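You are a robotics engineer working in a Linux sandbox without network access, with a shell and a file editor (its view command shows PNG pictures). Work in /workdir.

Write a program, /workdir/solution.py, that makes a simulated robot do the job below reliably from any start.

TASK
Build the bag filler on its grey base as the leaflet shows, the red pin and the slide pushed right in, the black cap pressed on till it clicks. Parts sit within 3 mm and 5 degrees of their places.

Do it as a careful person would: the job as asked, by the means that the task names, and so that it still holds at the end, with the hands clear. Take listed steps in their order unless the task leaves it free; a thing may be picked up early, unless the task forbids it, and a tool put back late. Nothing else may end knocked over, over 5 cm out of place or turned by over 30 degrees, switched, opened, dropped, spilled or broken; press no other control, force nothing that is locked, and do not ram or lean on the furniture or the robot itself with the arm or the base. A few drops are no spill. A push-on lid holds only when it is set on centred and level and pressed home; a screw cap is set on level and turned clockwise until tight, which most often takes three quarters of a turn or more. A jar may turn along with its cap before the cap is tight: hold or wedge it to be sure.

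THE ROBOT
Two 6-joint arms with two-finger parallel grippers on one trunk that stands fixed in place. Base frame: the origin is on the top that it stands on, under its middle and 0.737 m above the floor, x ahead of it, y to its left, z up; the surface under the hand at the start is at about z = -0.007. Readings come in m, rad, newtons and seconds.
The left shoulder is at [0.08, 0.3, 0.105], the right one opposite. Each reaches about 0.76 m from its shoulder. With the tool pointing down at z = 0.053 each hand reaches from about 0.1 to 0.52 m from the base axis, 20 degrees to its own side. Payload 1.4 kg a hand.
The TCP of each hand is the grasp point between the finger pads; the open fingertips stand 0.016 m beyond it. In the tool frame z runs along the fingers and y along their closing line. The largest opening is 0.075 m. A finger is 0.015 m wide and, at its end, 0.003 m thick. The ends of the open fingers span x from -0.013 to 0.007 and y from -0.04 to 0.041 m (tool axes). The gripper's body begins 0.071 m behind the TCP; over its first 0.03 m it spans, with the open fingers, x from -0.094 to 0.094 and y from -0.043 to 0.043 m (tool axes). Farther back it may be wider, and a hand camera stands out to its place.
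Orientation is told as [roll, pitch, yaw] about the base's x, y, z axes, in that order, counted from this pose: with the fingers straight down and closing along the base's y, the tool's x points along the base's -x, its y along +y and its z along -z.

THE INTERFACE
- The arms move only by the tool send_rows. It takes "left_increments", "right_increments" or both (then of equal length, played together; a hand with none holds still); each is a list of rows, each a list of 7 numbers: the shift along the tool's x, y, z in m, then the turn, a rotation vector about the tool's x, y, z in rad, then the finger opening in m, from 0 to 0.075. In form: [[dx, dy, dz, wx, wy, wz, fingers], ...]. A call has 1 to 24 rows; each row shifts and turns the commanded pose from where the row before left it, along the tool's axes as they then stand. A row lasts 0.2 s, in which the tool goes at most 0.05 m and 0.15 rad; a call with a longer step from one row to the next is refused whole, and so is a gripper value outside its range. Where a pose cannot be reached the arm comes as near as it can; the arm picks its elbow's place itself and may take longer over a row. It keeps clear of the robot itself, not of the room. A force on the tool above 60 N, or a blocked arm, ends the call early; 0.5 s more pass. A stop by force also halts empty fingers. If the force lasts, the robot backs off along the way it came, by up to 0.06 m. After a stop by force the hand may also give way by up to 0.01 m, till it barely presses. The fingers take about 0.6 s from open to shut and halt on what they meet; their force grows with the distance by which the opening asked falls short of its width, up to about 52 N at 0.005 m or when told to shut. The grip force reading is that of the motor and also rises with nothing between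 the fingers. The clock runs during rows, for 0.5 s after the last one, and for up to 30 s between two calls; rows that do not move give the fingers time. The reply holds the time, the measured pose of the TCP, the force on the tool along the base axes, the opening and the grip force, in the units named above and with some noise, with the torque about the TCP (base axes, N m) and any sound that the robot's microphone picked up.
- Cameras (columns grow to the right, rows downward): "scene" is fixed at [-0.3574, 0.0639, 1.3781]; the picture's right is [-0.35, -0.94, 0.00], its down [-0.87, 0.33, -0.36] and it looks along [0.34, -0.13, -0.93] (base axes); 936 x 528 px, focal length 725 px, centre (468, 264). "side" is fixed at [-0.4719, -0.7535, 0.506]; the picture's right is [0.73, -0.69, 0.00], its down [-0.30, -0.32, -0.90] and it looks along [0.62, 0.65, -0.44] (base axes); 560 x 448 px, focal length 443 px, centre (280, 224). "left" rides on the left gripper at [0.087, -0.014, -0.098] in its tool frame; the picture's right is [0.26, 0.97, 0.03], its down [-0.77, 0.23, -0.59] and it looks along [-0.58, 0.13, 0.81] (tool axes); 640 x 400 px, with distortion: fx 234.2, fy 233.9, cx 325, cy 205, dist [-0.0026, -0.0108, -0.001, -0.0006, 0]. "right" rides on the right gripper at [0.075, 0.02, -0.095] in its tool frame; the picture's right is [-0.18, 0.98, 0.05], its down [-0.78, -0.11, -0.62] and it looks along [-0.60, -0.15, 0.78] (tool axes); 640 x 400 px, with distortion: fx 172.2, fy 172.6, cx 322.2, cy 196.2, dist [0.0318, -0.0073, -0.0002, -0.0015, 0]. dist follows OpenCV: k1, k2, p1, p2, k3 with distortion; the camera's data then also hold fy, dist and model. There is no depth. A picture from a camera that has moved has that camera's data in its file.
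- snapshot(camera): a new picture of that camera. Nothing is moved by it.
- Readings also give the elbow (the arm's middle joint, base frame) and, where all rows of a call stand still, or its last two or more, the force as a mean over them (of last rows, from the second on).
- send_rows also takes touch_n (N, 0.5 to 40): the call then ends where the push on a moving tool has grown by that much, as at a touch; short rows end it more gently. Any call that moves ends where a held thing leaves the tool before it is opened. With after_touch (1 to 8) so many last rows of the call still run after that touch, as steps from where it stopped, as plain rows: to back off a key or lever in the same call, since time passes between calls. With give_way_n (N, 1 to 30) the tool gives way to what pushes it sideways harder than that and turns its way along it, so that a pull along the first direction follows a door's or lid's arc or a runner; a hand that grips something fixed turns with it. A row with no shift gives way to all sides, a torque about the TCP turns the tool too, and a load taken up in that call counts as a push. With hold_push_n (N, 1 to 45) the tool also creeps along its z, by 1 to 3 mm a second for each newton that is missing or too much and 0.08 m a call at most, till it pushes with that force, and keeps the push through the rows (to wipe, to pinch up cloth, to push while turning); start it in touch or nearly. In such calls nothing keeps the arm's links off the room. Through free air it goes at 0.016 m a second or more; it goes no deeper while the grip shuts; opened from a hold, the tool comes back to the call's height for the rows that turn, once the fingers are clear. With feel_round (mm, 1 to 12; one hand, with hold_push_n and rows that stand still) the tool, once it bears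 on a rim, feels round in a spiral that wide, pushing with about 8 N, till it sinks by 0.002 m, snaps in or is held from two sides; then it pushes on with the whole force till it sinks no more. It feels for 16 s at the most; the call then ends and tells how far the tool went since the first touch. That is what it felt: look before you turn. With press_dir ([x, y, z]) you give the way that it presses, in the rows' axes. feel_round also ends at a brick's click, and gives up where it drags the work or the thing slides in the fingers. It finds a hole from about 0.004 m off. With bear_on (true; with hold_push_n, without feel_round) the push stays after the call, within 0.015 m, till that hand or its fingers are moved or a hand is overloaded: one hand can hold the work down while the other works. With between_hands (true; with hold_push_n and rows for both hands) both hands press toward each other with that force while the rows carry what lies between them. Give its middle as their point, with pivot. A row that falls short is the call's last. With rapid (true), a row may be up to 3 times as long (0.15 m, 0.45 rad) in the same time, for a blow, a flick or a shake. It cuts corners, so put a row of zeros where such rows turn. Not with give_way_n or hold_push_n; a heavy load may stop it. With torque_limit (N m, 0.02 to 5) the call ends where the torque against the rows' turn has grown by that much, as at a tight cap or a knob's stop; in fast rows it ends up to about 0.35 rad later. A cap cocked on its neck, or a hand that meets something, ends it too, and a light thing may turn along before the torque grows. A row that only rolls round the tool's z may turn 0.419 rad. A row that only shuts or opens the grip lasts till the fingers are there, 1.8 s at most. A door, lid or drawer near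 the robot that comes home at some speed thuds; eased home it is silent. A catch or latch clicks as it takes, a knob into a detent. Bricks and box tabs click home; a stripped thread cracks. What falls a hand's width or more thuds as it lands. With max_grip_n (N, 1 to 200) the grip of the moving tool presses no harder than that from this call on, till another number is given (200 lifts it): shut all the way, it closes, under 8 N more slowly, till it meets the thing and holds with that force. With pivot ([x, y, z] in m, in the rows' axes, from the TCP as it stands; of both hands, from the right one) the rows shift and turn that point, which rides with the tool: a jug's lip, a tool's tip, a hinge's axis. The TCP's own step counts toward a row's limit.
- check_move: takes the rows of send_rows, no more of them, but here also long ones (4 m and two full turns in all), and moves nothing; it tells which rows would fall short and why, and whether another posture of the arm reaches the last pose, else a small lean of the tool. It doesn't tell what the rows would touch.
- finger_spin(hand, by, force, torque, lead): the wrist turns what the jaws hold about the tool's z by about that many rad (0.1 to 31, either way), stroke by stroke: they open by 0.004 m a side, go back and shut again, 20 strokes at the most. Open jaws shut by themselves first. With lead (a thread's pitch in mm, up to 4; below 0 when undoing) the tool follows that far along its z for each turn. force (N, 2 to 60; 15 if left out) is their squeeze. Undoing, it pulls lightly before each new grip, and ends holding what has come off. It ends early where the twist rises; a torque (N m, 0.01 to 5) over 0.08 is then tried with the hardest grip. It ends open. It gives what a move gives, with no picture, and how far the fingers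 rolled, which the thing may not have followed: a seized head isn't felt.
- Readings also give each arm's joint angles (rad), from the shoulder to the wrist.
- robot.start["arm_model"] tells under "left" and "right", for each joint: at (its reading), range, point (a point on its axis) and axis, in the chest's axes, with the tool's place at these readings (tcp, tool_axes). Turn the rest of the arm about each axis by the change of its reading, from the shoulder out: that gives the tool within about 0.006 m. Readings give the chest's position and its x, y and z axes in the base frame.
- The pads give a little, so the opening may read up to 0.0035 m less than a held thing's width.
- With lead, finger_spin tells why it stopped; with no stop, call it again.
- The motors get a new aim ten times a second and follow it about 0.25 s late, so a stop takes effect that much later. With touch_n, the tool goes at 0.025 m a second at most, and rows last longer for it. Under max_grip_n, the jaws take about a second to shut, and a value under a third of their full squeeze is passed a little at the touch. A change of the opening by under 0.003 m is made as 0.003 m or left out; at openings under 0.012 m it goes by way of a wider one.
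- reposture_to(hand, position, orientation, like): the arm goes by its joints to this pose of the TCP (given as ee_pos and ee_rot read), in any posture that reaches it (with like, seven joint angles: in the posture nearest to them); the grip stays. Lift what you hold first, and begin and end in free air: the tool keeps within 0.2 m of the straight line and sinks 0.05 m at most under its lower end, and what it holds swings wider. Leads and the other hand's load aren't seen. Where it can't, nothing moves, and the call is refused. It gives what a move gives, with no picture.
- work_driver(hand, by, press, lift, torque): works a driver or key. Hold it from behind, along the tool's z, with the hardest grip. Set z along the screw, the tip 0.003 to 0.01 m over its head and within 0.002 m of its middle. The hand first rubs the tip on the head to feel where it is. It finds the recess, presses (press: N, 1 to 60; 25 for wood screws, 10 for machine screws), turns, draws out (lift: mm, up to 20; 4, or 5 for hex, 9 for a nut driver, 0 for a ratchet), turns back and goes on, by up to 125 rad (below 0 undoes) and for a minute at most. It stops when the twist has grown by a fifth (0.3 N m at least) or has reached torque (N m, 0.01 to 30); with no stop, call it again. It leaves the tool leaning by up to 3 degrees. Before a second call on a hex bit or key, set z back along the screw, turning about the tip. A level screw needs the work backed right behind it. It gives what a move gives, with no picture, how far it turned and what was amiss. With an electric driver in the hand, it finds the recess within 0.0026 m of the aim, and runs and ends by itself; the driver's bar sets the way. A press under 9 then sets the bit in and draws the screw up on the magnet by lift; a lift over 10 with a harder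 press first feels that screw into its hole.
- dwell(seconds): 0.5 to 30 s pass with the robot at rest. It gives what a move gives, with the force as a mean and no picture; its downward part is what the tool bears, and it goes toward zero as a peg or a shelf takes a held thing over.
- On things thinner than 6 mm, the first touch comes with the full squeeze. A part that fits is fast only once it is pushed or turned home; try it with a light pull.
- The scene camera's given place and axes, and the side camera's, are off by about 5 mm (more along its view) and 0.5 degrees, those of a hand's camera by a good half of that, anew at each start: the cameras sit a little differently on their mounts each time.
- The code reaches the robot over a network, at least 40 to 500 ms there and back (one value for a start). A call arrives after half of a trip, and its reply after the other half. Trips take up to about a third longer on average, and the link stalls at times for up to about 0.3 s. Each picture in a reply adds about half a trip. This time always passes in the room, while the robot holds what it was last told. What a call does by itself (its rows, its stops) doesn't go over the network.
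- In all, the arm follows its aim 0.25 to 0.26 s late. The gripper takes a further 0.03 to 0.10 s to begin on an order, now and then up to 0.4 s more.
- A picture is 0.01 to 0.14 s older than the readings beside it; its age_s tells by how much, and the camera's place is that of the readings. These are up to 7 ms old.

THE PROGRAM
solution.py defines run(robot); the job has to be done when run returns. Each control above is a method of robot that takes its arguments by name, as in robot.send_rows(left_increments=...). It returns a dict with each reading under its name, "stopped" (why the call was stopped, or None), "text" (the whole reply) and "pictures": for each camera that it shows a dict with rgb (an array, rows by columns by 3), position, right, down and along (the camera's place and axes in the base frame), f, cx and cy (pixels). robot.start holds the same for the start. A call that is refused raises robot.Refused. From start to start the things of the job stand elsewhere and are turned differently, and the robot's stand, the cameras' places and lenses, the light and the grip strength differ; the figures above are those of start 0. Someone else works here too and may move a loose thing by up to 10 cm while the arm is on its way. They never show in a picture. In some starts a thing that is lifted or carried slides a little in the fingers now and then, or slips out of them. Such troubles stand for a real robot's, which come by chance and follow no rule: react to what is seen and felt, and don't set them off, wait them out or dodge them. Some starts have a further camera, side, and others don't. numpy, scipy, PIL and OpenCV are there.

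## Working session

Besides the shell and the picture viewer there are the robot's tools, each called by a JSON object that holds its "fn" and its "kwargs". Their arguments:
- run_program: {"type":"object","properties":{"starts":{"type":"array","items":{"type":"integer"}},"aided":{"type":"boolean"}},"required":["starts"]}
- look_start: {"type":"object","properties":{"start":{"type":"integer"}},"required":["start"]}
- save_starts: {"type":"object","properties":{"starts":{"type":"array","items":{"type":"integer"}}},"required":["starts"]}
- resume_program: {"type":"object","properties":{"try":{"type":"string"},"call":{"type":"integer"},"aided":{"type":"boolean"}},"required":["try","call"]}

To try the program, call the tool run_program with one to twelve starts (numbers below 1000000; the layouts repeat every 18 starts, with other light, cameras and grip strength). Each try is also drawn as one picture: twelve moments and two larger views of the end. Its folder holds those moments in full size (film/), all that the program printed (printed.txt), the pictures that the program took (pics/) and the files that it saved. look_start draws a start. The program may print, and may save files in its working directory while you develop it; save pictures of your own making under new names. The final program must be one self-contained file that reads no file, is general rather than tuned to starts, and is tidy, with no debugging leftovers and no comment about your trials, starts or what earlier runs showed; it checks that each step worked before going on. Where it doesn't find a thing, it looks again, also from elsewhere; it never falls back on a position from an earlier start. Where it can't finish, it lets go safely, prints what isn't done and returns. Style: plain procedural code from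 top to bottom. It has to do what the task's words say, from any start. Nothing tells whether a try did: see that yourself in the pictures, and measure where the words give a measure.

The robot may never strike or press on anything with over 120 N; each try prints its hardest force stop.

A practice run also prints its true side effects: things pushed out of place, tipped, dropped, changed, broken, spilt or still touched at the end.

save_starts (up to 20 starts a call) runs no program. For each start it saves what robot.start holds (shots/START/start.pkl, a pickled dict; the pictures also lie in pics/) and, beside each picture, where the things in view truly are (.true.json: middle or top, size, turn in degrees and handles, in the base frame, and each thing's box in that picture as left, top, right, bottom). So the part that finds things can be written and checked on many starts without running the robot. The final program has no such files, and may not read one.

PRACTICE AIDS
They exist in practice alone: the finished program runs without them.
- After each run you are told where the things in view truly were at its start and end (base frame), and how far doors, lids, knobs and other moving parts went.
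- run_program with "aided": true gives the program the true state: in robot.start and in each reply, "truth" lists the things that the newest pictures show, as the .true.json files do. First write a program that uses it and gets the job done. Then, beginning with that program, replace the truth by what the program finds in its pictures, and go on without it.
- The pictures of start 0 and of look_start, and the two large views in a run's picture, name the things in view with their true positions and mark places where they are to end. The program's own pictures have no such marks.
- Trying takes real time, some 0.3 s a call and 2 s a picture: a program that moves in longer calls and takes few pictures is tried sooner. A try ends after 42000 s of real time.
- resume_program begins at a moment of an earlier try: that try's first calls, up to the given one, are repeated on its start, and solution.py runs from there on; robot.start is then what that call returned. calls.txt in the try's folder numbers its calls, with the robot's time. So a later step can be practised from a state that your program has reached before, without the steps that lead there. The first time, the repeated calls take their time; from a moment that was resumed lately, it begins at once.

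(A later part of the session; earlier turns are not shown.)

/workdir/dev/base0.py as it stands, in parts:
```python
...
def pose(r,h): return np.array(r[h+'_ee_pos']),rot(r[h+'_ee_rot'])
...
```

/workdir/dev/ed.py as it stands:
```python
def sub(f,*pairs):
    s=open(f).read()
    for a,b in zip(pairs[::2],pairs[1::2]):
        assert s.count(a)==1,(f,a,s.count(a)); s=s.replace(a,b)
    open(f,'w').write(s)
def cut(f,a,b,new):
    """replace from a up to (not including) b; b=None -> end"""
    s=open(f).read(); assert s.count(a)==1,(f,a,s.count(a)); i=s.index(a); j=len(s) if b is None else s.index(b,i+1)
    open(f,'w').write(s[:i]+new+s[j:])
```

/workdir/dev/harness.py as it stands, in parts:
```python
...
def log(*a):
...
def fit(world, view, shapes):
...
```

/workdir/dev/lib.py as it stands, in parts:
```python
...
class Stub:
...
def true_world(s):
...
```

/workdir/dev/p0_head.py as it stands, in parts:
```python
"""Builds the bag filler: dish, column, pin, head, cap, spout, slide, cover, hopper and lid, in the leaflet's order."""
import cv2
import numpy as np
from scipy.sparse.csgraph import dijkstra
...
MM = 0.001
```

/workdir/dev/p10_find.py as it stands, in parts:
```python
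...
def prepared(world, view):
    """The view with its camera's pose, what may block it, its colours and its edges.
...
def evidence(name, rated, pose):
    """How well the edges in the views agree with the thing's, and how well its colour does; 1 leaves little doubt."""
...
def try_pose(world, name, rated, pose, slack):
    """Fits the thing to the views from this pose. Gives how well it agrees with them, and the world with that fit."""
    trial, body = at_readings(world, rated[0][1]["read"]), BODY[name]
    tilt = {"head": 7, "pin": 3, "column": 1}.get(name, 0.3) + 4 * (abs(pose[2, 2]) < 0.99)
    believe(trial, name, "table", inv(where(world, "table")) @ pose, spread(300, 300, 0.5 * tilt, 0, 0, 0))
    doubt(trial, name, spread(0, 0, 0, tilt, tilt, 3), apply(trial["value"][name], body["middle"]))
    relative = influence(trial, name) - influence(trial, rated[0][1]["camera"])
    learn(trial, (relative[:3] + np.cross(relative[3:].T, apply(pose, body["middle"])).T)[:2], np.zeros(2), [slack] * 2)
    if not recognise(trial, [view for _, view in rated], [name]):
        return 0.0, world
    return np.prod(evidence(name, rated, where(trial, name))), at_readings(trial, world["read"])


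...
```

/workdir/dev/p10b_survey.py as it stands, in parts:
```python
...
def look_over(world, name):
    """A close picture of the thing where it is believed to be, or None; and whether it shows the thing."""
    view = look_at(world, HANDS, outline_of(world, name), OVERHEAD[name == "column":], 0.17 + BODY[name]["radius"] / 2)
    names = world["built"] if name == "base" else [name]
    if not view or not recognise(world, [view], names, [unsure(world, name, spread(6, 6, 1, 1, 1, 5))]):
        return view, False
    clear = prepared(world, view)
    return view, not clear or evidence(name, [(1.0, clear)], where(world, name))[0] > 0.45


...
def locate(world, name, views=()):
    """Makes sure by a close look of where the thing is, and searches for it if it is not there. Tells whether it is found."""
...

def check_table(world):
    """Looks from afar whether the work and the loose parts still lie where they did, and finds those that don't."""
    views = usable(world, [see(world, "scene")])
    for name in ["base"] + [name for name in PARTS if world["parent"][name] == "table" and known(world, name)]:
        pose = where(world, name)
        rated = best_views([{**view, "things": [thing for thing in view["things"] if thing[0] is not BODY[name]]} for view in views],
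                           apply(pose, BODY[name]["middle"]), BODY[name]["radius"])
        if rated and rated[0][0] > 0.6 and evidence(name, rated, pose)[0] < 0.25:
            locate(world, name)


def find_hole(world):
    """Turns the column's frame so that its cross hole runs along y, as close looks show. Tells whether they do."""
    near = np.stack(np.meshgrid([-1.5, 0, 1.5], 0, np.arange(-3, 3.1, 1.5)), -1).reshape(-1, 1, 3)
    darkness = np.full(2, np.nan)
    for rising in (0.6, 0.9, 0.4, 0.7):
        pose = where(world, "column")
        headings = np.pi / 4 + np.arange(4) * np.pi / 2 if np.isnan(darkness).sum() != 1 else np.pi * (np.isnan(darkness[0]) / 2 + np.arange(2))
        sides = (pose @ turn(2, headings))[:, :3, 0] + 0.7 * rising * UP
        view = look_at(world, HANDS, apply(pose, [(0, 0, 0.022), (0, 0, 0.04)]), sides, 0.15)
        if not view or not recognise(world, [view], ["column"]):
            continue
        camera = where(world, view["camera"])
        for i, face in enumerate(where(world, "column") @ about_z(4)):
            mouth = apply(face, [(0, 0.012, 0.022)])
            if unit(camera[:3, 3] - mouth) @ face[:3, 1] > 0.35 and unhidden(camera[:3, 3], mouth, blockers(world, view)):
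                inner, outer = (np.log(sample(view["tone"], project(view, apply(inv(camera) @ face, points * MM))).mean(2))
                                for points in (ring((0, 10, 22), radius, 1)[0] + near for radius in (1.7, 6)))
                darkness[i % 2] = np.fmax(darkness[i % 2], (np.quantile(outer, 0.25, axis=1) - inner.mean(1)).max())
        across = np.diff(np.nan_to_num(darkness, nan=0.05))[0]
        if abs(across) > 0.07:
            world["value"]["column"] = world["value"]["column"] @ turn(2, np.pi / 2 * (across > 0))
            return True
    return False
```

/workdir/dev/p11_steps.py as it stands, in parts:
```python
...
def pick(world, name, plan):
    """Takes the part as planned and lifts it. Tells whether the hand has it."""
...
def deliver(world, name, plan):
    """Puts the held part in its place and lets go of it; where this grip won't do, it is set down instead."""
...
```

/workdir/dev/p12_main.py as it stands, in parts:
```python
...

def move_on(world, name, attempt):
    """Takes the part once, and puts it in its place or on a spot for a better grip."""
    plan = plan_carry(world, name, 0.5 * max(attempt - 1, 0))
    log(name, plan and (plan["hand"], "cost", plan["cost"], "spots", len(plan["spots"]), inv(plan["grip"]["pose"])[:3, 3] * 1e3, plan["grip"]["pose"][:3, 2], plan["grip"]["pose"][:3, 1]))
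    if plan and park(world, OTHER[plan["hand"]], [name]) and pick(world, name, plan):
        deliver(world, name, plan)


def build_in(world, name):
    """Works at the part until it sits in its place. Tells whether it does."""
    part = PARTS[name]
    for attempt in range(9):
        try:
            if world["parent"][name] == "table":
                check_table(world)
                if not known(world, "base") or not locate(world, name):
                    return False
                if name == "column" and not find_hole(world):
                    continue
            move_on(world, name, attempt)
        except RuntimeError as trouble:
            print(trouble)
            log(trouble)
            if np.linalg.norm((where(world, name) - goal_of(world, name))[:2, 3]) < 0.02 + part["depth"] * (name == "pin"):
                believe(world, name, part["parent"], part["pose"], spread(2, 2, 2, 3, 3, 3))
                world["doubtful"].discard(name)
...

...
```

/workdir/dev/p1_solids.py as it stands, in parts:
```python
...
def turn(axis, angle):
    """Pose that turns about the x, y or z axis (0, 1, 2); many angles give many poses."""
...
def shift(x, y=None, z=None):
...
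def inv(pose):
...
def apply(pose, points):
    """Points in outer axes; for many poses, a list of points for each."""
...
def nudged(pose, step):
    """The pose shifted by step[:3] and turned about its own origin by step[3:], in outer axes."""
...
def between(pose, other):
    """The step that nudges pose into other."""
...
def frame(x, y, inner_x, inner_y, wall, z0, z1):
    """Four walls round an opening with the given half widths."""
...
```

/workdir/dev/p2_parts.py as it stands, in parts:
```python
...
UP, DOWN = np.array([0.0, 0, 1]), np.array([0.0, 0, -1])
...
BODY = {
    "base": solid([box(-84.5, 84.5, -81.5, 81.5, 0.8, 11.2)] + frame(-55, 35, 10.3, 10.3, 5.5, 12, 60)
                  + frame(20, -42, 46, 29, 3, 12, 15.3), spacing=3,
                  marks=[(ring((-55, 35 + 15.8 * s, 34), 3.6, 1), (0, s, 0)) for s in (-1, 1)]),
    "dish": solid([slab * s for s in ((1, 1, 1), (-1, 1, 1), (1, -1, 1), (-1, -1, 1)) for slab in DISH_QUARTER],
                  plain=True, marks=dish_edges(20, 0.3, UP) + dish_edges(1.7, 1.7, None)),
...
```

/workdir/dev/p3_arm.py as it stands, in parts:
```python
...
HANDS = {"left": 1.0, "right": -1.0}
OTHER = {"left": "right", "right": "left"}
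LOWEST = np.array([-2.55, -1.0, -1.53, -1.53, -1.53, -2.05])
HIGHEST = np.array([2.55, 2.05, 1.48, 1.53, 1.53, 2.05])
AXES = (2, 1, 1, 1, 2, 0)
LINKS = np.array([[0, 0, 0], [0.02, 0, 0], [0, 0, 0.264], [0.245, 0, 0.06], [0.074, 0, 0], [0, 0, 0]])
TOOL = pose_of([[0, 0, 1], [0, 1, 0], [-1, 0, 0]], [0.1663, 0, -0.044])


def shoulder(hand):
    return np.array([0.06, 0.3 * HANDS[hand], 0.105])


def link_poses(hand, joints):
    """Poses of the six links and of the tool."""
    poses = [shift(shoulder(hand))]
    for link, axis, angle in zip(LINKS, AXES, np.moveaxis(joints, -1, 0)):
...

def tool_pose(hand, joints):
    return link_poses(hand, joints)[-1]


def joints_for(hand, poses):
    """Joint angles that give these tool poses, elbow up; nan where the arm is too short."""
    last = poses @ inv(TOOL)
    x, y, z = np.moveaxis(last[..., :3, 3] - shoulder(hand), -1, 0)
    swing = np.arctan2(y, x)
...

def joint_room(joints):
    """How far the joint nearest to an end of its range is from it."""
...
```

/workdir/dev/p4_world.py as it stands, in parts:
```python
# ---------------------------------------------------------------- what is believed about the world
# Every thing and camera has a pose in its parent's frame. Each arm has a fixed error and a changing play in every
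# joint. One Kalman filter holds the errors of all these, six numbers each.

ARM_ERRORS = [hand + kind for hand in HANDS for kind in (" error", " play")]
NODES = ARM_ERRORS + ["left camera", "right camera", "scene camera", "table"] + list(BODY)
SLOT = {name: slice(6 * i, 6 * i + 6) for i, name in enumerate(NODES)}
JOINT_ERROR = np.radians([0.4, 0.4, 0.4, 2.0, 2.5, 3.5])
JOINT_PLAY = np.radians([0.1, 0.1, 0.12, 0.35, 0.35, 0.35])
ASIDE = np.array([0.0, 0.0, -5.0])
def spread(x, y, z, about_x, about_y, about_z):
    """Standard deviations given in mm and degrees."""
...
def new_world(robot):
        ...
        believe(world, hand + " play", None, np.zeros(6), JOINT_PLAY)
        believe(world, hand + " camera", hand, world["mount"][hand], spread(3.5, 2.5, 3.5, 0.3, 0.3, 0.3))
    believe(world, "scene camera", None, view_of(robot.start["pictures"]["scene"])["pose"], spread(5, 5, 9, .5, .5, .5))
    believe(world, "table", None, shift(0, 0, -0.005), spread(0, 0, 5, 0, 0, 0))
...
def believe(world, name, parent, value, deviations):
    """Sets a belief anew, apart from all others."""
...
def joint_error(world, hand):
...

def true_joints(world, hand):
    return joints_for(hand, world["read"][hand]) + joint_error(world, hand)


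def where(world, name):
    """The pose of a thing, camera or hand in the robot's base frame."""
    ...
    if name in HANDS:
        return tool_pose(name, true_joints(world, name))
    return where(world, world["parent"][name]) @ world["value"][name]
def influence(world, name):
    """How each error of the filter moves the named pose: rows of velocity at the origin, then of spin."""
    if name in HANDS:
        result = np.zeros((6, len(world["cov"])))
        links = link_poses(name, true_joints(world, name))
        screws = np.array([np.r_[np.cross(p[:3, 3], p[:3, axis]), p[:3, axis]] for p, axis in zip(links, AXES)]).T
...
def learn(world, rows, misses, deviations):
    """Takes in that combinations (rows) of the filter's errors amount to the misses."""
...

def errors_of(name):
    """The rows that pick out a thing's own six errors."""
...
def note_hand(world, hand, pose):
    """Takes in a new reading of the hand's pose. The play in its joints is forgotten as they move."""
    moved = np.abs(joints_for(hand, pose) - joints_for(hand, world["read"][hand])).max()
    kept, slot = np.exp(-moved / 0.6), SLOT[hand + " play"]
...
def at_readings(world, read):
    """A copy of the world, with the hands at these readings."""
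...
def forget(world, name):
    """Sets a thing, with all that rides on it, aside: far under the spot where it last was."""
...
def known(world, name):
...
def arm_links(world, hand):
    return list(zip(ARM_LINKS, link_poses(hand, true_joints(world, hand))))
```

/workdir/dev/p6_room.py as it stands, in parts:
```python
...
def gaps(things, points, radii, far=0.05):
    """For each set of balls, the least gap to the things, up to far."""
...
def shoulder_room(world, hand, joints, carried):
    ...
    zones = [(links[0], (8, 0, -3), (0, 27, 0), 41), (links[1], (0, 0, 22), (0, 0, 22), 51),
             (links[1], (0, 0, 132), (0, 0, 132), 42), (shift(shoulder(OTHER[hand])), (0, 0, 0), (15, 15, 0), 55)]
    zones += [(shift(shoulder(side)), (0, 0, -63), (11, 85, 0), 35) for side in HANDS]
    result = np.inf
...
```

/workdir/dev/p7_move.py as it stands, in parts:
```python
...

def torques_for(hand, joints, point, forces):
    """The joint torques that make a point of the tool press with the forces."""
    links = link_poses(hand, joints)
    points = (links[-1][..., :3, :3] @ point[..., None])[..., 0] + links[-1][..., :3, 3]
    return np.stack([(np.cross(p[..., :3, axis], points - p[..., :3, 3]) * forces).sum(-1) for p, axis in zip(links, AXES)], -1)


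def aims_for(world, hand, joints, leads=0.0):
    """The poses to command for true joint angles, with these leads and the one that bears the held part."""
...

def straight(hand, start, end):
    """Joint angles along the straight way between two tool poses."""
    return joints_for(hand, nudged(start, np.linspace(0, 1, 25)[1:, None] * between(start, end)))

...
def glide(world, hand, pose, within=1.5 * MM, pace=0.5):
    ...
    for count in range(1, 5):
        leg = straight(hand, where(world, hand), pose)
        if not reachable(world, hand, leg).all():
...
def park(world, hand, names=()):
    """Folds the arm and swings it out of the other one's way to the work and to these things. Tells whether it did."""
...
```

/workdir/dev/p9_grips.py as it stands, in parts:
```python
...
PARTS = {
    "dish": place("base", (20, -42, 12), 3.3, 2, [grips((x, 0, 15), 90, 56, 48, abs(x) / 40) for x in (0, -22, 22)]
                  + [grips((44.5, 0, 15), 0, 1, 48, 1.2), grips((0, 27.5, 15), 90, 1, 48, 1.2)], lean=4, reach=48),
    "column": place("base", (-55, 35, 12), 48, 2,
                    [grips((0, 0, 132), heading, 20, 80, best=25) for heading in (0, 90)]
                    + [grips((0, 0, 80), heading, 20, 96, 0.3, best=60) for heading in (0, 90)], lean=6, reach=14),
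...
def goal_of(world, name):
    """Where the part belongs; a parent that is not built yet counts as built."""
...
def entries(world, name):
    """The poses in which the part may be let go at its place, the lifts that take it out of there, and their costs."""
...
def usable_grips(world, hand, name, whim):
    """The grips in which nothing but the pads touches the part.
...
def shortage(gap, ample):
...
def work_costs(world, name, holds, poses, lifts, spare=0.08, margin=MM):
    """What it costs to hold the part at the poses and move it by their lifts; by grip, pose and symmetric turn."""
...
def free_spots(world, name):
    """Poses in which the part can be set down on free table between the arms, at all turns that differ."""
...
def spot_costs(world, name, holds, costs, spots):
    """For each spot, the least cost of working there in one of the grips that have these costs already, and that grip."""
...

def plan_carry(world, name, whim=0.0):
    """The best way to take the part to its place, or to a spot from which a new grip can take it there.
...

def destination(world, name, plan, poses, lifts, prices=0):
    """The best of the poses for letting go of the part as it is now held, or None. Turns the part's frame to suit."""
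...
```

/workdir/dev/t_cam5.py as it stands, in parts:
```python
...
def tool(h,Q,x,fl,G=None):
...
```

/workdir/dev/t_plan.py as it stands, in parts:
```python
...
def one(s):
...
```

```bash
cd /workdir/dev; mkdir -p bak8; cp p*.py m6.py harness.py lib.py bak8/; head -90 ../runs/021_start0/log.txt | cut -c1-190; cat t_find.py
```

```text
[18]  find hopper 1.10 2s [277.4 -444.7 -6.9]
[18]  find spout 1.07 2s [-30.9 -444.1 -6.2]
[18]  find head 1.11 5s [295.6 207.0 -5.3]
[18]  find lid 1.21 3s [337.5 -288.0 -6.1]
[18]  see l5 head+++ 78 moved [1.3 -2.7 3.6 -0.1 0.2 -0.0] err [10.4 2.9 -2.3] yaw -0.7 tilt 0.6/0
[18]  see r7 head+++ 84 moved [-0.4 0.1 -1.8 -0.0 0.2 0.2] err [10.2 3.2 -4.3] yaw -0.5 tilt 0.4/0
[18]  see l10 head+++ 74 moved [-1.2 -1.7 1.0 -0.2 0.1 0.0] err [9.0 1.6 -3.3] yaw -0.5 tilt 0.2/0
[18]  see r12 head+++ 73 moved [-0.0 1.1 -0.2 0.1 0.0 0.0] err [9.0 2.7 -3.6] yaw -0.5 tilt 0.3/0
[18]  see l15 head+++ 69 moved [0.3 -3.1 -0.5 -0.1 0.3 0.0] err [9.5 -0.3 -4.4] yaw -0.4 tilt 0.1/0
[18]  see r17 head+++ 80 moved [0.4 0.2 0.7 0.0 -0.1 -0.1] err [9.8 -0.2 -3.6] yaw -0.5 tilt 0.0/0
[18]  find board 1.61 12s [322.6 172.3 -8.1]
[18]  find leaflet 2.64 3s [552.3 -130.1 -8.1]
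[28]  see l20 head+++++ 79 moved [-1.6 0.6 1.0 0.0 0.1 0.1] err [6.4 1.2 -2.8] yaw -0.1 tilt 0.4/0
[28]  see r22 head+++++ 77 moved [-0.1 0.1 0.0 0.0 0.0 0.0] err [6.3 1.3 -2.8] yaw -0.1 tilt 0.5/0
[28]  see l25 head+++++ 79 moved [-0.3 0.1 0.1 0.0 0.0 0.1] err [6.0 1.5 -2.8] yaw -0.1 tilt 0.5/0
[28]  see r27 head+++++ 80 moved [-0.3 -0.5 0.2 0.0 0.0 -0.1] err [5.7 0.9 -2.6] yaw -0.2 tilt 0.5/0
[28]  find base 1.08 12s [246.4 -125.3 -8.3]
[28]  find slide 1.08 14s [216.4 -288.3 -8.4]
[28]  find cover 1.11 12s [398.0 -24.7 -8.3]
[28]  find dish 1.04 8s [198.5 -53.0 3.8]
[28]  find column 0.88 13s [53.2 139.9 -8.0]
[28]  find cap 1.29 4s [198.2 132.9 -0.5]
[28]  find pin 0.90 2s [202.2 258.0 17.3]
[30]  see r30 column 66 68 moved [-0.1 0.2 0.0 0.1 0.2 0.2] err [4.8 2.2 -1.2] yaw -0.8 tilt 0.3/0
[33]  see l33 base 68 65 65 moved [1.2 1.5 0.6 0.2 -0.1 -0.0] err [5.8 0.3 -0.5] yaw -0.4 tilt 0.3/0
[35]  see l35 base 72 73 73 moved [-0.1 0.4 0.3 -0.0 -0.0 0.0] err [5.7 0.7 -0.2] yaw -0.4 tilt 0.3/0
[38]  see r38 base 67 67 67 moved [-0.8 -0.2 0.4 -0.0 0.1 -0.1] err [4.9 0.5 0.2] yaw -0.5 tilt 0.3/0
[40]  see r40 base 71 70 71 moved [-0.2 -0.0 0.0 -0.0 0.0 0.0] err [4.8 0.5 0.2] yaw -0.4 tilt 0.4/0
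[40] survey [] [array([-0.9, 0.1, -0.4, -1.2, 2.4, 0.0]), array([-0.4, 0.0, -0.4, -0.3, 1.0, 0.1])] -7.268347784055405
[40] == checkpoint dish 184s
[43]  see r43 dish 36 62 moved [1.3 -16.9 -3.7 0.4 0.9 -0.3] err [154.2 76.5 8.0] yaw -29.4 tilt 1.0/0
[43] dish ('right', 'cost', np.float64(0.5678876536234154), 'spots', 0, array([0.0, 0.0, 23.0]), array([0.0, 0.0, -1.0]), array([0.0, 1.0, 0.0]))
[46]  see r46 dish 57 57 moved [1.2 -2.6 -1.5 0.3 0.7 0.1] err [155.5 73.9 6.5] yaw -29.3 tilt 1.8/0
[48]  see r48 dish 53 53 moved [0.1 -0.6 0.1 -0.3 0.3 0.1] err [155.6 73.4 6.6] yaw -29.2 tilt 2.0/0
[58]  see r58 dish 64 65 moved [0.2 -0.4 -0.4 -0.0 -0.2 0.0] err [155.8 73.0 6.1] yaw -29.2 tilt 1.8/0
[58] dish ('right', 'cost', np.float64(1.3697512807036578), 'spots', 0, array([-0.0, -0.0, 26.0]), array([0.0, 0.0, -1.0]), array([0.0, -1.0, 0.0]))
[61]  see r61 dish 62 62 moved [-0.3 -0.1 -0.6 0.1 0.4 0.0] err [155.6 72.9 5.6] yaw -29.2 tilt 2.2/0
[63]  see r63 dish 58 60 moved [0.3 -0.3 0.3 -0.1 -0.1 -0.0] err [155.9 72.5 5.9] yaw -29.2 tilt 2.1/0
[72]  see r72 dish 58 63 moved [-0.3 -0.2 -0.8 -0.2 -1.6 -0.0] err [155.4 72.4 5.0] yaw -29.2 tilt 0.5/0
[72] dish ('right', 'cost', np.float64(1.4450653611538546), 'spots', 0, array([-0.0, -0.0, 26.0]), array([0.0, 0.0, -1.0]), array([0.0, -1.0, 0.0]))
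[75]  see r75 dish 62 63 moved [0.3 -0.2 -0.4 -0.1 -0.1 0.0] err [155.6 72.2 4.6] yaw -29.2 tilt 0.4/0
[77]  see r77 dish 58 59 moved [-0.0 -0.1 -0.3 0.1 0.1 -0.0] err [155.6 72.0 4.3] yaw -29.2 tilt 0.6/0
[88]  see r88 dish 62 63 moved [-0.0 0.2 0.0 0.0 0.0 -0.0] err [155.6 72.2 4.3] yaw -29.2 tilt 0.6/0
[88] dish ('right', 'cost', np.float64(1.935667402132291), 'spots', 0, array([2.1, -0.0, 25.9]), array([-0.1, -0.0, -1.0]), array([0.0, -1.0, 0.0]))
[91]  see r91 dish 60 61 moved [0.3 0.1 -0.2 0.0 0.1 0.0] err [155.9 72.3 4.1] yaw -29.2 tilt 0.6/0
[93]  see r93 dish 57 59 moved [0.2 0.1 -0.4 0.1 0.0 0.0] err [156.1 72.4 3.7] yaw -29.2 tilt 0.7/0
[103]  see r103 dish 63 63 moved [0.0 0.3 -0.0 0.0 -0.0 -0.0] err [156.1 72.7 3.7] yaw -29.2 tilt 0.7/0
[103] dish ('right', 'cost', np.float64(2.378387916391171), 'spots', 0, array([2.1, 0.0, 25.9]), array([0.1, 0.0, -1.0]), array([0.0, 1.0, 0.0]))
[106]  see r106 dish 60 61 moved [0.2 0.0 -0.1 0.0 0.1 0.0] err [156.4 72.7 3.5] yaw -29.2 tilt 0.8/0
[108]  see r108 dish 58 59 moved [0.1 0.0 -0.3 0.1 -0.0 0.0] err [156.5 72.7 3.3] yaw -29.2 tilt 0.8/0
[118]  see r118 dish 50 57 moved [-7.0 1.1 0.3 -0.3 -0.4 0.0] err [149.4 73.9 3.6] yaw -29.1 tilt 0.3/0
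[118] dish ('right', 'cost', np.float64(2.046785369618574), 'spots', 0, array([-0.0, -0.0, 26.0]), array([0.0, 0.0, -1.0]), array([0.0, -1.0, 0.0]))
[121]  see r121 dish 63 64 moved [3.2 -1.7 -0.9 -0.3 -0.6 -0.2] err [152.5 72.2 2.7] yaw -29.3 tilt 0.5/0
[123]  see r123 dish 59 60 moved [0.5 -0.6 -0.5 0.2 -0.0 0.0] err [153.0 71.6 2.2] yaw -29.3 tilt 0.5/0
[134]  see r134 dish 63 63 moved [1.3 -0.1 0.4 -0.1 -0.2 -0.2] err [154.3 71.5 2.6] yaw -29.5 tilt 0.7/0
[134] dish ('right', 'cost', np.float64(2.4023195082633766), 'spots', 0, array([-2.1, 0.0, 25.9]), array([-0.1, 0.0, -1.0]), array([0.0, 1.0, 0.0]))
[137]  see r137 dish 65 65 moved [0.6 0.1 0.1 0.0 -0.1 -0.0] err [154.8 71.5 2.6] yaw -29.5 tilt 0.8/0
[139]  see r139 dish 59 59 moved [0.0 -0.3 -0.2 0.0 0.1 -0.0] err [154.9 71.2 2.4] yaw -29.5 tilt 0.7/0
[150]  see r150 dish 66 66 moved [0.4 0.5 0.3 0.0 -0.0 -0.0] err [155.3 71.7 2.7] yaw -29.5 tilt 0.7/0
[150] dish ('right', 'cost', np.float64(2.674266257287999), 'spots', 0, array([-22.0, 0.0, 26.0]), array([0.0, 0.0, -1.0]), array([0.0, 1.0, 0.0]))
[153]  see r153 dish 64 65 moved [0.4 0.0 -0.2 0.0 -0.0 -0.0] err [155.7 71.7 2.5] yaw -29.5 tilt 0.7/0
[155]  see r155 dish 61 61 moved [0.2 0.0 -0.3 0.1 0.1 0.0] err [155.9 71.8 2.3] yaw -29.5 tilt 0.7/0
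[165]  see r165 dish 65 65 moved [0.3 0.2 -0.2 -0.0 -0.3 0.1] err [156.1 72.0 2.1] yaw -29.4 tilt 1.0/0
[165] dish ('right', 'cost', np.float64(3.9069715810087904), 'spots', 0, array([-0.0, -0.0, 26.0]), array([0.0, 0.0, -1.0]), array([0.0, -1.0, 0.0]))
[168]  see r168 dish 63 63 moved [0.3 -0.1 -0.0 -0.0 -0.0 -0.1] err [156.4 71.9 2.0] yaw -29.5 tilt 1.0/0
[170]  see r170 dish 60 61 moved [-0.0 -0.0 -0.1 0.0 0.1 -0.0] err [156.4 71.8 1.9] yaw -29.5 tilt 0.9/0
[179] == checkpoint end 447s
[179] end 447s 57 pics
import lib
from lib import *
def errs(w,n,T):
    t=T.get(n)
    if not t: return None
    p=where(w,n); d=(apply(p,BODY[n]['middle'])-t['centre'])*1e3; k=360/symmetry(n); ax=p[:3,0]
    return np.linalg.norm(d),((np.degrees(np.arctan2(ax[1],ax[0]))-t['yaw']+k/2)%k-k/2 if k>20 and t['tilt']<45 else 0),np.degrees(np.arccos(np.clip(p[2,2],-1,1)))-t['tilt']
good=lambda e: e is None or (e[0]<38 and abs(e[1])<10 and abs(e[2])<10)
TR=[]; _t=lib.try_pose; _r=lib.rough_poses; K=[0]
def tp(w,n,r,p,s):
    q,f=_t(w,n,r,p,s)
    if q: e=errs(f,n,CUR); TR.append((q,good(e),f'{q:.2f}(#{K[0]} v{len(r)}{"~" if e and e[0]<30 and not good(e) else ""})'))
    return q,f
def rp(*a): K[0]+=1; return _r(*a)
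lib.try_pose=tp; lib.rough_poses=rp
def one(s):
    global CUR
    out=[]; r,V,T=load_survey(s); CUR=T; w=new_world(r)
    for h in HANDS: fit_fingers(w,{**view_of(r.start['pictures'][h]),'camera':h+' camera'},h)
    def go(n,views,tag,**k):
        TR.clear(); K[0]=0; t=time.time(); ok=find(w,n,views,**k); e=errs(w,n,T) if ok else None
        out.append((n+tag,s,time.time()-t,'miss' if not ok else 'ok' if good(e) else f'WRONG{np.round(e)}',*[max([x for x in TR if x[1]==g],default=(0,0,'-')) for g in (True,False)]))
    half=[i for i,v in enumerate(V) if v['camera'][0]=='s'][3]+1
    for k,(a,b,names) in enumerate(((0,half,'board leaflet'),(half,99,'board leaflet base hopper lid spout slide head cover dish column cap pin'))):
        for n in ('hopper','spout','lid','head','base'):
            if not known(w,n): go(n,V[:b],'/s'+str(k),enough=.8,rounds=1)
        for v in V[a:b]:
            if v['camera'][0]!='s': recognise(w,[v],[n for n in BODY if known(w,n)])
        for n in names.split():
            if not known(w,n): go(n,V[:b],'' if k else '/s',enough=.45 if k else .9)
    pickle.dump({k:v for k,v in w.items() if k!='robot'},open(f'/tmp/b{s}.pkl','wb'))
    return out
def report(R):
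    for n in dict.fromkeys(r[0] for r in R):
        A=[r for r in R if r[0]==n]; print(f'{n:9} t{np.mean([r[2] for r in A]):.0f} true',' '.join(f'{r[4][0]*100:.0f}' for r in A),'| false',' '.join(f'{r[5][0]*100:.0f}'+'~'*('~' in r[5][2]) for r in A))
        for r in A:
            if r[3]!='ok' and (r[3]!='miss' or '/s' not in n): print('      ',r[1],r[3],r[4][2],r[5][2])
if __name__=='__main__':
    from multiprocessing import Pool
    cv2.setNumThreads(1); S=list(map(int,sys.argv[1:])) or [0,1,2,4,5,24,7,8,9,10,11,13,15,17]; print(S)
    with Pool(2) as p: report(sum(p.map(one,S,1),[]))
```

```bash
cd /workdir/dev; grep -n -o -E "(link_poses|tool_pose|joints_for|straight|torques_for)\([a-zA-Z_]+" p*.py | awk -F: '{print $1":"$2" "$3}' | tr '\n' ' '; grep -n "joint_error" p*.py | cut -c1-170
```

```text
p11_steps.py:55 joints_for(hand p11_steps.py:84 joints_for(hand p11_steps.py:245 tool_pose(hand p11_steps.py:248 joints_for(hand p11_steps.py:250 torques_for(hand p11_steps.py:266 tool_pose(hand p3_arm.py:17 link_poses(hand p3_arm.py:29 tool_pose(hand p3_arm.py:30 link_poses(hand p3_arm.py:33 joints_for(hand p4_world.py:57 joints_for(hand p4_world.py:65 tool_pose(name p4_world.py:73 link_poses(name p4_world.py:119 joints_for(hand p4_world.py:119 joints_for(hand p4_world.py:155 link_poses(hand p6_room.py:69 link_poses(hand p6_room.py:82 link_poses(hand p6_room.py:106 tool_pose(hand p6_room.py:109 tool_pose(hand p7_move.py:30 torques_for(hand p7_move.py:32 link_poses(hand p7_move.py:41 torques_for(hand p7_move.py:42 tool_pose(hand p7_move.py:95 straight(hand p7_move.py:97 joints_for(hand p7_move.py:116 straight(hand p7_move.py:155 tool_pose(hand p7_move.py:170 joints_for(hand p7_move.py:173 torques_for(hand p8_look.py:51 tool_pose(hand p8_look.py:54 joints_for(hand p8_look.py:64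 tool_pose(hand p9_grips.py:120 joints_for(hand p11_steps.py:251:    spare = joint_room(np.array([joints[0], joints[1], joints[0] + leads]) - joint_error(world, hand)).min(0)
p4_world.py:52:def joint_error(world, hand):
p4_world.py:57:    return joints_for(hand, world["read"][hand]) + joint_error(world, hand)
p6_room.py:69:    links = link_poses(hand, joints - joint_error(world, hand))
p6_room.py:120:        nodes = nodes[joint_room(nodes - joint_error(world, hand)) > 0.05]
p7_move.py:42:    return tool_pose(hand, np.clip(joints - joint_error(world, hand) + leads, LOWEST, HIGHEST))
p7_move.py:101:    return joint_room(joints - joint_error(world, hand)) > spare
p9_grips.py:121:    slack, strain = joint_room(joints - joint_error(world, hand)).min(0), np.nan_to_num(joints[0] / [4, 3, 9, 9, 1.5, 3.5]) ** 2
```

```bash
cd /workdir/dev; cat > t.py <<'EOF'
from ed import *
import re
sub('p3_arm.py',
'''def shoulder(hand):
    return np.array([0.06, 0.3 * HANDS[hand], 0.105])


def link_poses(hand, joints):
    """Poses of the six links and of the tool."""
    poses = [shift(shoulder(hand))]''','''def shoulder(hand):
    return ROOT[hand][:3, 3]


def link_poses(start, joints):
    """Poses of the six links and of the tool, for an arm whose root has the pose start."""
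    poses = [start]''',
'''[0.1663, 0, -0.044])
''','''[0.1663, 0, -0.044])
ROOT = {hand: shift(0.06, 0.3 * side, 0.105) for hand, side in HANDS.items()}
''',
'''def tool_pose(hand, joints):
    return link_poses(hand, joints)[-1]''','''def tool_pose(start, joints):
    return link_poses(start, joints)[-1]''',
'def joints_for(hand, poses):','def joints_for(start, poses):',
'''    last = poses @ inv(TOOL)
    x, y, z = np.moveaxis(last[..., :3, 3] - shoulder(hand), -1, 0)''','''    last = inv(start) @ poses @ inv(TOOL)
    x, y, z = np.moveaxis(last[..., :3, 3], -1, 0)''',
'def joint_room(joints):','''def torques_for(hand, joints, point, forces):
    """The joint torques that make a point of the tool press with the forces."""
    links = link_poses(ROOT[hand], joints)
    points = (links[-1][..., :3, :3] @ point[..., None])[..., 0] + links[-1][..., :3, 3]
    return np.stack([(np.cross(p[..., :3, axis], points - p[..., :3, 3]) * forces).sum(-1) for p, axis in zip(links, AXES)], -1)


def joint_room(joints):''')
cut('p7_move.py','def torques_for','def aims_for','')
sub('p4_world.py',
'''# Every thing and camera has a pose in its parent's frame. Each arm has a fixed error and a changing play in every
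# joint. One Kalman filter holds the errors of all these, six numbers each.''','''# Every thing, camera and arm's root has a pose in its parent's frame. Each arm has a fixed error and a changing play
# in every joint. One Kalman filter holds the errors of all these, six numbers each.''',
'NODES = ARM_ERRORS + ["left camera",','NODES = ARM_ERRORS + ["left root", "right root", "left camera",',
'JOINT_PLAY = np.radians([0.1, 0.1, 0.12, 0.35, 0.35, 0.35])','''JOINT_PLAY = np.radians([0.13, 0.13, 0.15, 0.3, 0.3, 0.3])
BENDING = np.radians([0, 0.1, 0.07, 0.4, 0.8, 0])''',
'''        believe(world, hand + " camera", hand, world["mount"][hand], spread(3.5, 2.5, 3.5, 0.3, 0.3, 0.3))
''','''        believe(world, hand + " root", None, ROOT[hand], spread(12, 6, 6, 0.5, 1, 0))
        believe(world, hand + " camera", hand, world["mount"][hand], spread(3.5, 2.5, 3.5, 0.3, 0.3, 0.3))
        for ahead in (0.27, 0.45):
            reads_true_at(world, hand, shift(ahead, shoulder(hand)[1], 0.08) @ turn(1, np.pi))
''',
'''def true_joints(world, hand):
    return joints_for(hand, world["read"][hand]) + joint_error(world, hand)
''','''def root(world, hand):
    return world["value"][hand + " root"]


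def droop(hand, joints):
    """How far the hand's weight bends the joints past their readings."""
    return BENDING * torques_for(hand, joints, np.array([-0.03, 0, -0.1]), 10 * DOWN)


@lru_cache(64)
def drooping_joints(hand, read):
    joints = joints_for(ROOT[hand], np.reshape(read, (4, 4)))
    return joints + droop(hand, joints)


def true_joints(world, hand):
    return drooping_joints(hand, tuple(world["read"][hand].ravel())) + joint_error(world, hand)
''',
'return tool_pose(name, true_joints(world, name))','return tool_pose(root(world, name), true_joints(world, name))',
'''        result = np.zeros((6, len(world["cov"])))
        links = link_poses(name, true_joints(world, name))''','''        result = influence(world, name + " root")
        links = link_poses(root(world, name), true_joints(world, name))''',
'np.abs(joints_for(hand, pose) - joints_for(hand, world["read"][hand])).max()','np.ptp(joints_for(ROOT[hand], np.array([pose, world["read"][hand]])), axis=0).max()',
'''def errors_of(name):''','''def moving(rows, point):
    """From rows of influence, those that tell how the point is shifted."""
    return rows[:3] + np.cross(rows[3:].T, point).T


def reads_true_at(world, hand, pose):
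    """Takes in that the arm's errors about cancel for the tool's place at this pose."""
    there = {**world, "read": {hand: pose}}
    learn(world, moving(influence(there, hand), pose[:3, 3]), (pose - where(there, hand))[:3, 3], [3 * MM] * 3)


def errors_of(name):''',
'link_poses(hand, true_joints(world, hand))','link_poses(root(world, hand), true_joints(world, hand))')
sub('p0_head.py','import cv2\n','from functools import lru_cache\n\nimport cv2\n')
sub('p10_find.py','(relative[:3] + np.cross(relative[3:].T, apply(pose, body["middle"])).T)[:2]','moving(relative, apply(pose, body["middle"]))[:2]')
sub('p6_room.py','link_poses(hand, joints - joint_error(world, hand))','link_poses(ROOT[hand], joints - joint_error(world, hand))',
 '(shift(shoulder(OTHER[hand])), (0, 0, 0)','(ROOT[OTHER[hand]], (0, 0, 0)','(shift(shoulder(side)), (0','(ROOT[side], (0')
sub('p7_move.py','tool_pose(hand, np.clip(joints - joint_error(world, hand) + leads, LOWEST, HIGHEST))','tool_pose(ROOT[hand], np.clip(joints - joint_error(world, hand) - droop(hand, joints) + leads, LOWEST, HIGHEST))',
'''def straight(hand, start, end):
    """Joint angles along the straight way between two tool poses."""
    return joints_for(hand, nudged(''','''def straight(world, hand, end):
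    """Joint angles along the tool's straight way to a pose."""
    start = where(world, hand)
    return joints_for(hand, nudged(''','straight(hand, where(world, hand), pose)','straight(world, hand, pose)')
for f in ('p6_room','p7_move','p8_look','p9_grips','p11_steps'):
    s=open(f+'.py').read(); s=re.sub(r'\b(link_poses|tool_pose|joints_for)\(hand,',r'\1(root(world, hand),',s); open(f+'.py','w').write(s)
EOF
python3 t.py; cat > t.py <<'EOF'
from lib import *
w=new_world(Stub(0))
for n in ('left root','left error'): print(n,np.sqrt(np.diag(w['cov'])[SLOT[n]])*(U if 'root' in n else 57.3))
print(between(ROOT['left'],root(w,'left'))*U, np.degrees(w['value']['left error']), between(w['read']['left'],where(w,'left'))*U)
t=time.time()
for i in range(300): where(w,'left')
print((time.time()-t)/.3,'ms')
EOF
export OMP_NUM_THREADS=1 OPENBLAS_NUM_THREADS=1; python3 t.py; cat t_plan.py
```

```text
left root [7.12 4.86 3.97 0.5  0.71 0.  ]
left error [0.38 0.39 0.39 1.63 1.78 3.38]
[ 0.46  0.    0.61  0.   -0.25  0.  ] [ 0.   -0.04 -0.01  0.    0.    0.  ] [ 0.14  0.02 -0.15  0.01  0.13 -0.  ]
0.07306098937988281 ms
from lib import *
def one(s):
    w=true_world(s); out=[]; t0=time.time()
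    for n in PARTS:
        txt=''
        for k in range(3):
            p=plan_carry(w,n)
            if not np.isfinite(p['cost']): txt+='NONE%.1f,%.1f'%p['ends']; p=None; break
            z=p['grip']['pose'][:3,2]
            txt+=f"{p['hand'][0]}{np.degrees(np.arccos(abs(z[2]))):.0f}"+(f":{p['cost']:.1f}" if not len(p['spots']) else '>')
            if not len(p['spots']): break
            w['value'][n]=inv(where(w,'table'))@p['spots'][0]
        if p and PARTS[n]['force']:
            believe(w,n,p['hand'],inv(p['grip']['pose']),spread(1,1,1,1,1,1)); e=destination(w,n,p,*entries(w,n)); sh=inv(goal_of(w,n))@e
            believe(w,n,PARTS[n]['parent'],PARTS[n]['pose']@sh,spread(1,1,1,1,1,1)); c,ax,_=min([plan_press(w,h,n) for h in HANDS],key=lambda r:r[0])
            txt+=f" s{np.linalg.norm(sh[:3,3])*1e3:.0f}"*(n=='pin')+f" p{c:.1f}"+(f"/{np.degrees(np.arccos(-ax[2,2])):.0f}" if n=='cap' else '')
        believe(w,n,PARTS[n]['parent'],PARTS[n]['pose'],spread(1,1,1,1,1,1)); w['built'].append(n); out.append(txt)
    return f'{s%18:2d} '+' | '.join(out)+f' {time.time()-t0:.0f}s'
from multiprocessing import Pool
print(*PARTS)
with Pool(2) as p:
    for l in p.imap(one,list(map(int,sys.argv[1:])) or LAYOUTS): print(l,flush=True)
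```

```bash
cd /workdir/dev; cat > t.py <<'EOF'
from ed import *
cut('p9_grips.py','def plan_carry','def destination','''def plan_carry(world, name, whim=0.0, shun=()):
    """The best way to take the part to its place, or to a spot from which a new grip can take it there.

    With points to shun, it is always a spot, far from them. Gives the cost, which is inf where there is no way, the
    grip, the symmetric turn of the part that goes with it, and the spot if there is one."""
    holds = [grip for hand in HANDS for grip in usable_grips(world, hand, name, whim)]
    prices, (poses, lifts, outs) = np.array([grip["cost"] for grip in holds]), entries(world, name)
    lift = UP * 0.05 if world["parent"][name] == "table" else lifts[0]
    here = work_costs(world, name, holds, where(world, name)[None], lift)[:, 0]
    taking = here.min(1) + prices
    giving = 1.5 * ((work_costs(world, name, holds, poses, lifts).min(2) + outs).min(1) + prices)
    best, spots = (here.min(1) + giving).argmin(), free_spots(world, name)
    cost, stop = np.inf if len(shun) else here[best].min() + giving[best], []
    if cost > taking.min() + giving.min() + 3.5 and len(spots):
        first, firsts = spot_costs(world, name, holds, taking, spots)
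        totals = first + spot_costs(world, name, holds, giving, spots)[0] + 3
        for point in shun:
            totals += 30 * shortage(np.linalg.norm(apply(spots, BODY[name]["corners"]) - point, axis=2).min(1), 0.15)
        if totals.min() < cost:
            cost, best, stop = totals.min(), firsts[totals.argmin()], [totals.argmin()]
    return {"cost": cost, "hand": holds[best]["hand"], "grip": holds[best], "lift": lift, "spots": spots[stop],
            "twist": PARTS[name]["turns"][here[best].argmin()]}


''')
cut('p12_main.py','def move_on','def build_in','''def plan_step(world, name, whim):
    """The part to move next and the plan for that: this one, or first a loose one that is much in its way."""
    plan = plan_carry(world, name, whim)
    ends = np.array([where(world, name), goal_of(world, name)])[:, :3, 3]
    options = [(plan["cost"], name, plan)]
    for other in loose_parts(world) if plan["cost"] > 7.5 + 2 * whim else ():
        if other != name and gaps([(BODY[other], where(world, other))], ends, 0.0, 0.2) < 0.11:
            without = at_readings(world, world["read"])
            forget(without, other)
            cost = plan_carry(without, name, whim)["cost"] + 1
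            if cost < plan["cost"]:
                aside = plan_carry(world, other, whim, ends)
                options.append((cost + 0.3 * aside["cost"], other, aside))
    return min(options, key=lambda option: option[0])[1:]


def move_on(world, name, attempt):
    """Takes one part, and puts it in its place, on a spot for a better grip, or out of this one's way."""
    moved, plan = plan_step(world, name, 0.5 * max(attempt - 1, 0))
    log(moved, plan["hand"], f'cost {plan["cost"]:.1f}', "spots", len(plan["spots"]), inv(plan["grip"]["pose"])[:3, 3] * 1e3, plan["grip"]["pose"][:3, 2], plan["grip"]["pose"][:3, 1])
    if np.isfinite(plan["cost"]) and park(world, OTHER[plan["hand"]], [moved]) and pick(world, moved, plan):
        deliver(world, moved, plan)
    if moved != name:
        locate(world, moved)


''')
sub('p10b_survey.py','''def check_table(world):''','''def loose_parts(world):
    return [name for name in PARTS if world["parent"][name] == "table" and known(world, name)]


def check_table(world):''','''["base"] + [name for name in PARTS if world["parent"][name] == "table" and known(world, name)]:''','''["base"] + loose_parts(world):''',
'''    clear = prepared(world, view)
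    return view, not clear or evidence(name, [(1.0, clear)], where(world, name))[0] > 0.45''',
'''    clear, pose = prepared(world, view), where(world, name)
    if name in PARTS and gaps([(BODY["base"], where(world, "base"))], apply(pose, BODY[name]["inside"]), 0.0) < -4.5 * MM:
        return view, False
    return view, not clear or evidence(name, [(1.0, clear)], pose)[0] > 0.45''')
sub('p10_find.py','''    return np.prod(evidence(name, rated, where(trial, name))), at_readings(trial, world["read"])''',
'''    like_frame = name == "dish" and np.linalg.norm((where(trial, name) - goal_of(trial, name))[:3, 3]) < 0.035
    return np.prod(evidence(name, rated, where(trial, name))) * (0.5 if like_frame else 1), at_readings(trial, world["read"])''',
'''Gives how well it agrees with them, and the world with that fit."""
    trial, body''','''Gives how well it agrees with them, and the world with that fit.

    The dish's empty frame looks much like the dish, so a fit there counts for less."""
    trial, body''')
sub('t_plan.py','''            p=plan_carry(w,n)
            if not np.isfinite(p['cost']): txt+='NONE%.1f,%.1f'%p['ends']; p=None; break''','''            m,p=plan_step(w,n,0)
            if not np.isfinite(p['cost']): txt+='NONE'; p=None; break
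            if m!=n: txt+=f"[{m} {p['cost']:.1f}]"''',"w['value'][n]=inv","w['value'][m]=inv",'range(3)','range(4)')
EOF
python3 t.py; export OMP_NUM_THREADS=1 OPENBLAS_NUM_THREADS=1; time python3 t_plan.py
```

```text
dish column pin head cap spout slide cover hopper lid
 0 r0:2.6 | r32>l40:0.6 | r82:6.1 s12 p1.3 | r32:2.6 | r24:1.9 p4.2/14 | r16:1.0 | r32:3.7 p1.8 | r24:1.1 | r32:1.4 | r40:2.3 28s
 1 l0:0.3 | l32:2.5 | l58:3.5 s3 p1.1 | l24:2.0 | l0>l24:1.4 p3.9/12 | l24:1.0 | l24:2.1 p0.7 | l24:1.4 | r48:1.9 | l40:2.4 33s
 2 r8:0.4 | l32:2.0 | l42:1.1 s3 p0.7 | l24:2.3 | l24:1.2 p5.5/17 | l16:0.5 | r32:1.9 p0.4 | r40:2.0 | r40:1.3 | l40:2.1 19s
 3 l16:0.8 | l24>l24:0.4 | l42:1.1 s3 p0.7 | l32:1.7 | l24:1.2 p6.1/20 | l24:0.7 | r24:1.6 p0.5 | l24:1.4 | r40:1.3 | r40:2.0 22s
 4 l0:2.3 | l32:0.7 | l58:1.9 s6 p0.6 | l8>l24:1.5 | l24:1.1 p4.7/14 | l16:0.4 | l0>l24:1.8 p0.7 | l8>l24:1.0 | l32:1.0 | l40:2.0 33s
 5 r0:0.4 | l48:3.1 | r82:2.4 s3 p1.3 | l32:2.3 | r24:1.4 p4.3/12 | l24:1.2 | r24:3.3 p1.6 | r24:1.4 | r32:1.0 | r40:2.1 19s
 6 l0:0.4 | l32:0.2 | l58:1.5 s6 p0.7 | l24>l24:2.0 | l24:1.1 p4.8/14 | l16:1.6 | l48:3.2 p0.5 | l8>l24:1.2 | r40:1.6 | l40:2.2 32s
 7 l8:0.8 | l32:0.3 | l66:2.8 s6 p1.0 | l24:1.6 | l24:1.4 p4.4/13 | l16:0.6 | l24:2.1 p0.8 | l24:1.3 | l40:1.3 | l40:2.1 18s
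 8 r0:0.3 | l40:0.6 | l66:1.5 s6 p0.8 | r32:1.9 | r24:1.2 p4.8/13 | r24:1.0 | r0>r24:1.6 p0.6 | r24:2.1 | r32:1.1 | r40:2.0 20s
 9 l8:0.6 | l40:3.0 | [head 5.8]l0>l66:3.8 s6 p1.0 | l24:1.6 | l24:1.6 p4.1/12 | l16:1.0 | r0>l24:2.4 p1.3 | l16:1.5 | l40:1.5 | l40:2.6 50s
10 l0:0.5 | l40:0.3 | l50:2.1 s6 p0.7 | l8>l24:1.8 | l24:1.2 p4.5/13 | l8:0.8 | l0>l24:1.9 p0.9 | l24:1.1 | l32:1.2 | l40:2.0 20s
11 r16:0.6 | l56:3.9 | r82:3.6 s6 p1.6 | l32:2.1 | r32:2.1 p4.1/11 | r16:0.8 | r24:1.7 p1.9 | l32:1.7 | r32:1.0 | r40:2.0 16s
12 l0:0.3 | l32:0.2 | l58:1.9 s6 p0.8 | l32:1.8 | l24:1.2 p4.5/13 | l24:0.8 | l24:1.6 p0.6 | l8>l24:1.2 | r40:1.3 | l40:2.2 29s
13 l0:0.5 | l32:0.2 | l58:1.3 s6 p0.7 | l24>l24:2.0 | l24:1.3 p5.9/19 | l16:0.7 | r32:1.7 p0.5 | r40:4.4 | r40:1.3 | r40:2.0 25s
14 l0:0.4 | l32:0.3 | l42:1.6 s6 p0.9 | l8>l24:1.4 | l24:1.2 p4.5/13 | l16:0.4 | r0>l24:2.0 p0.6 | l32:4.2 | r48:1.9 | l40:2.0 24s
15 l16:0.7 | l40:2.6 | NONE | l32:2.3 | r32:1.6 p7.7/29 | r8>l24:0.7 | r32:2.1 p0.4 | l24:1.2 | r32:1.1 | r40:2.0 38s
16 l0:0.5 | l24>l24:0.2 | l42:1.1 s3 p0.7 | l24:1.5 | l24:2.4 p5.0/15 | l16:0.4 | r0>r32:1.9 p0.5 | l40>l24:1.4 | r40:1.3 | l40:2.1 35s
17 l8:0.4 | l24>l24:0.2 | l66:3.0 s6 p0.9 | l16>l24:1.5 | l24:1.6 p4.3/12 | l16:0.4 | l24:2.1 p0.6 | l8>l24:1.0 | l40:1.3 | l40:2.2 37s
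real	4m18.667s
user	7m47.533s
sys	0m15.741s
```

```bash
cd /workdir/dev; cat > t.py <<'EOF'
from lib import *
import lib
for s in (15,105):
  w=true_world(s)
  for n in ('dish','column'): believe(w,n,PARTS[n]['parent'],PARTS[n]['pose'],spread(1,1,1,1,1,1)); w['built'].append(n)
  _p=lib.plan_carry
  def pc(w,n,*a):
    p=_p(w,n,*a); print(n,[k for k in PARTS if not known(w,k)],p['cost'],p['hand'],p['spots'][:,:3,3]); return p
  lib.plan_carry=pc
  for k in range(2): print(plan_step(w,'pin',0)[0])
  lib.plan_carry=_p
EOF
export OMP_NUM_THREADS=1 OPENBLAS_NUM_THREADS=1; time python3 t.py; python3 t_map.py 15 9
```

```text
pin [] inf left []
pin ['head'] 8.199650829522216 left [[ 0.17 -0.06  0.  ]]
head [] inf left []
pin ['spout'] inf left []
pin
pin [] inf left []
pin ['head'] 8.054981797468054 left [[ 0.19 -0.02  0.  ]]
head [] inf left []
pin ['spout'] inf left []
pin
pin [] inf left []
pin ['head'] 8.554539401461618 left [[ 0.17 -0.06  0.  ]]
head [] inf left []
pin ['spout'] inf left []
pin
pin [] inf left []
pin ['head'] 8.410735601790972 left [[ 0.19 -0.02  0.  ]]
head [] inf left []
pin ['spout'] inf left []
pin
real	1m1.436s
user	0m58.312s
sys	0m2.469s
```

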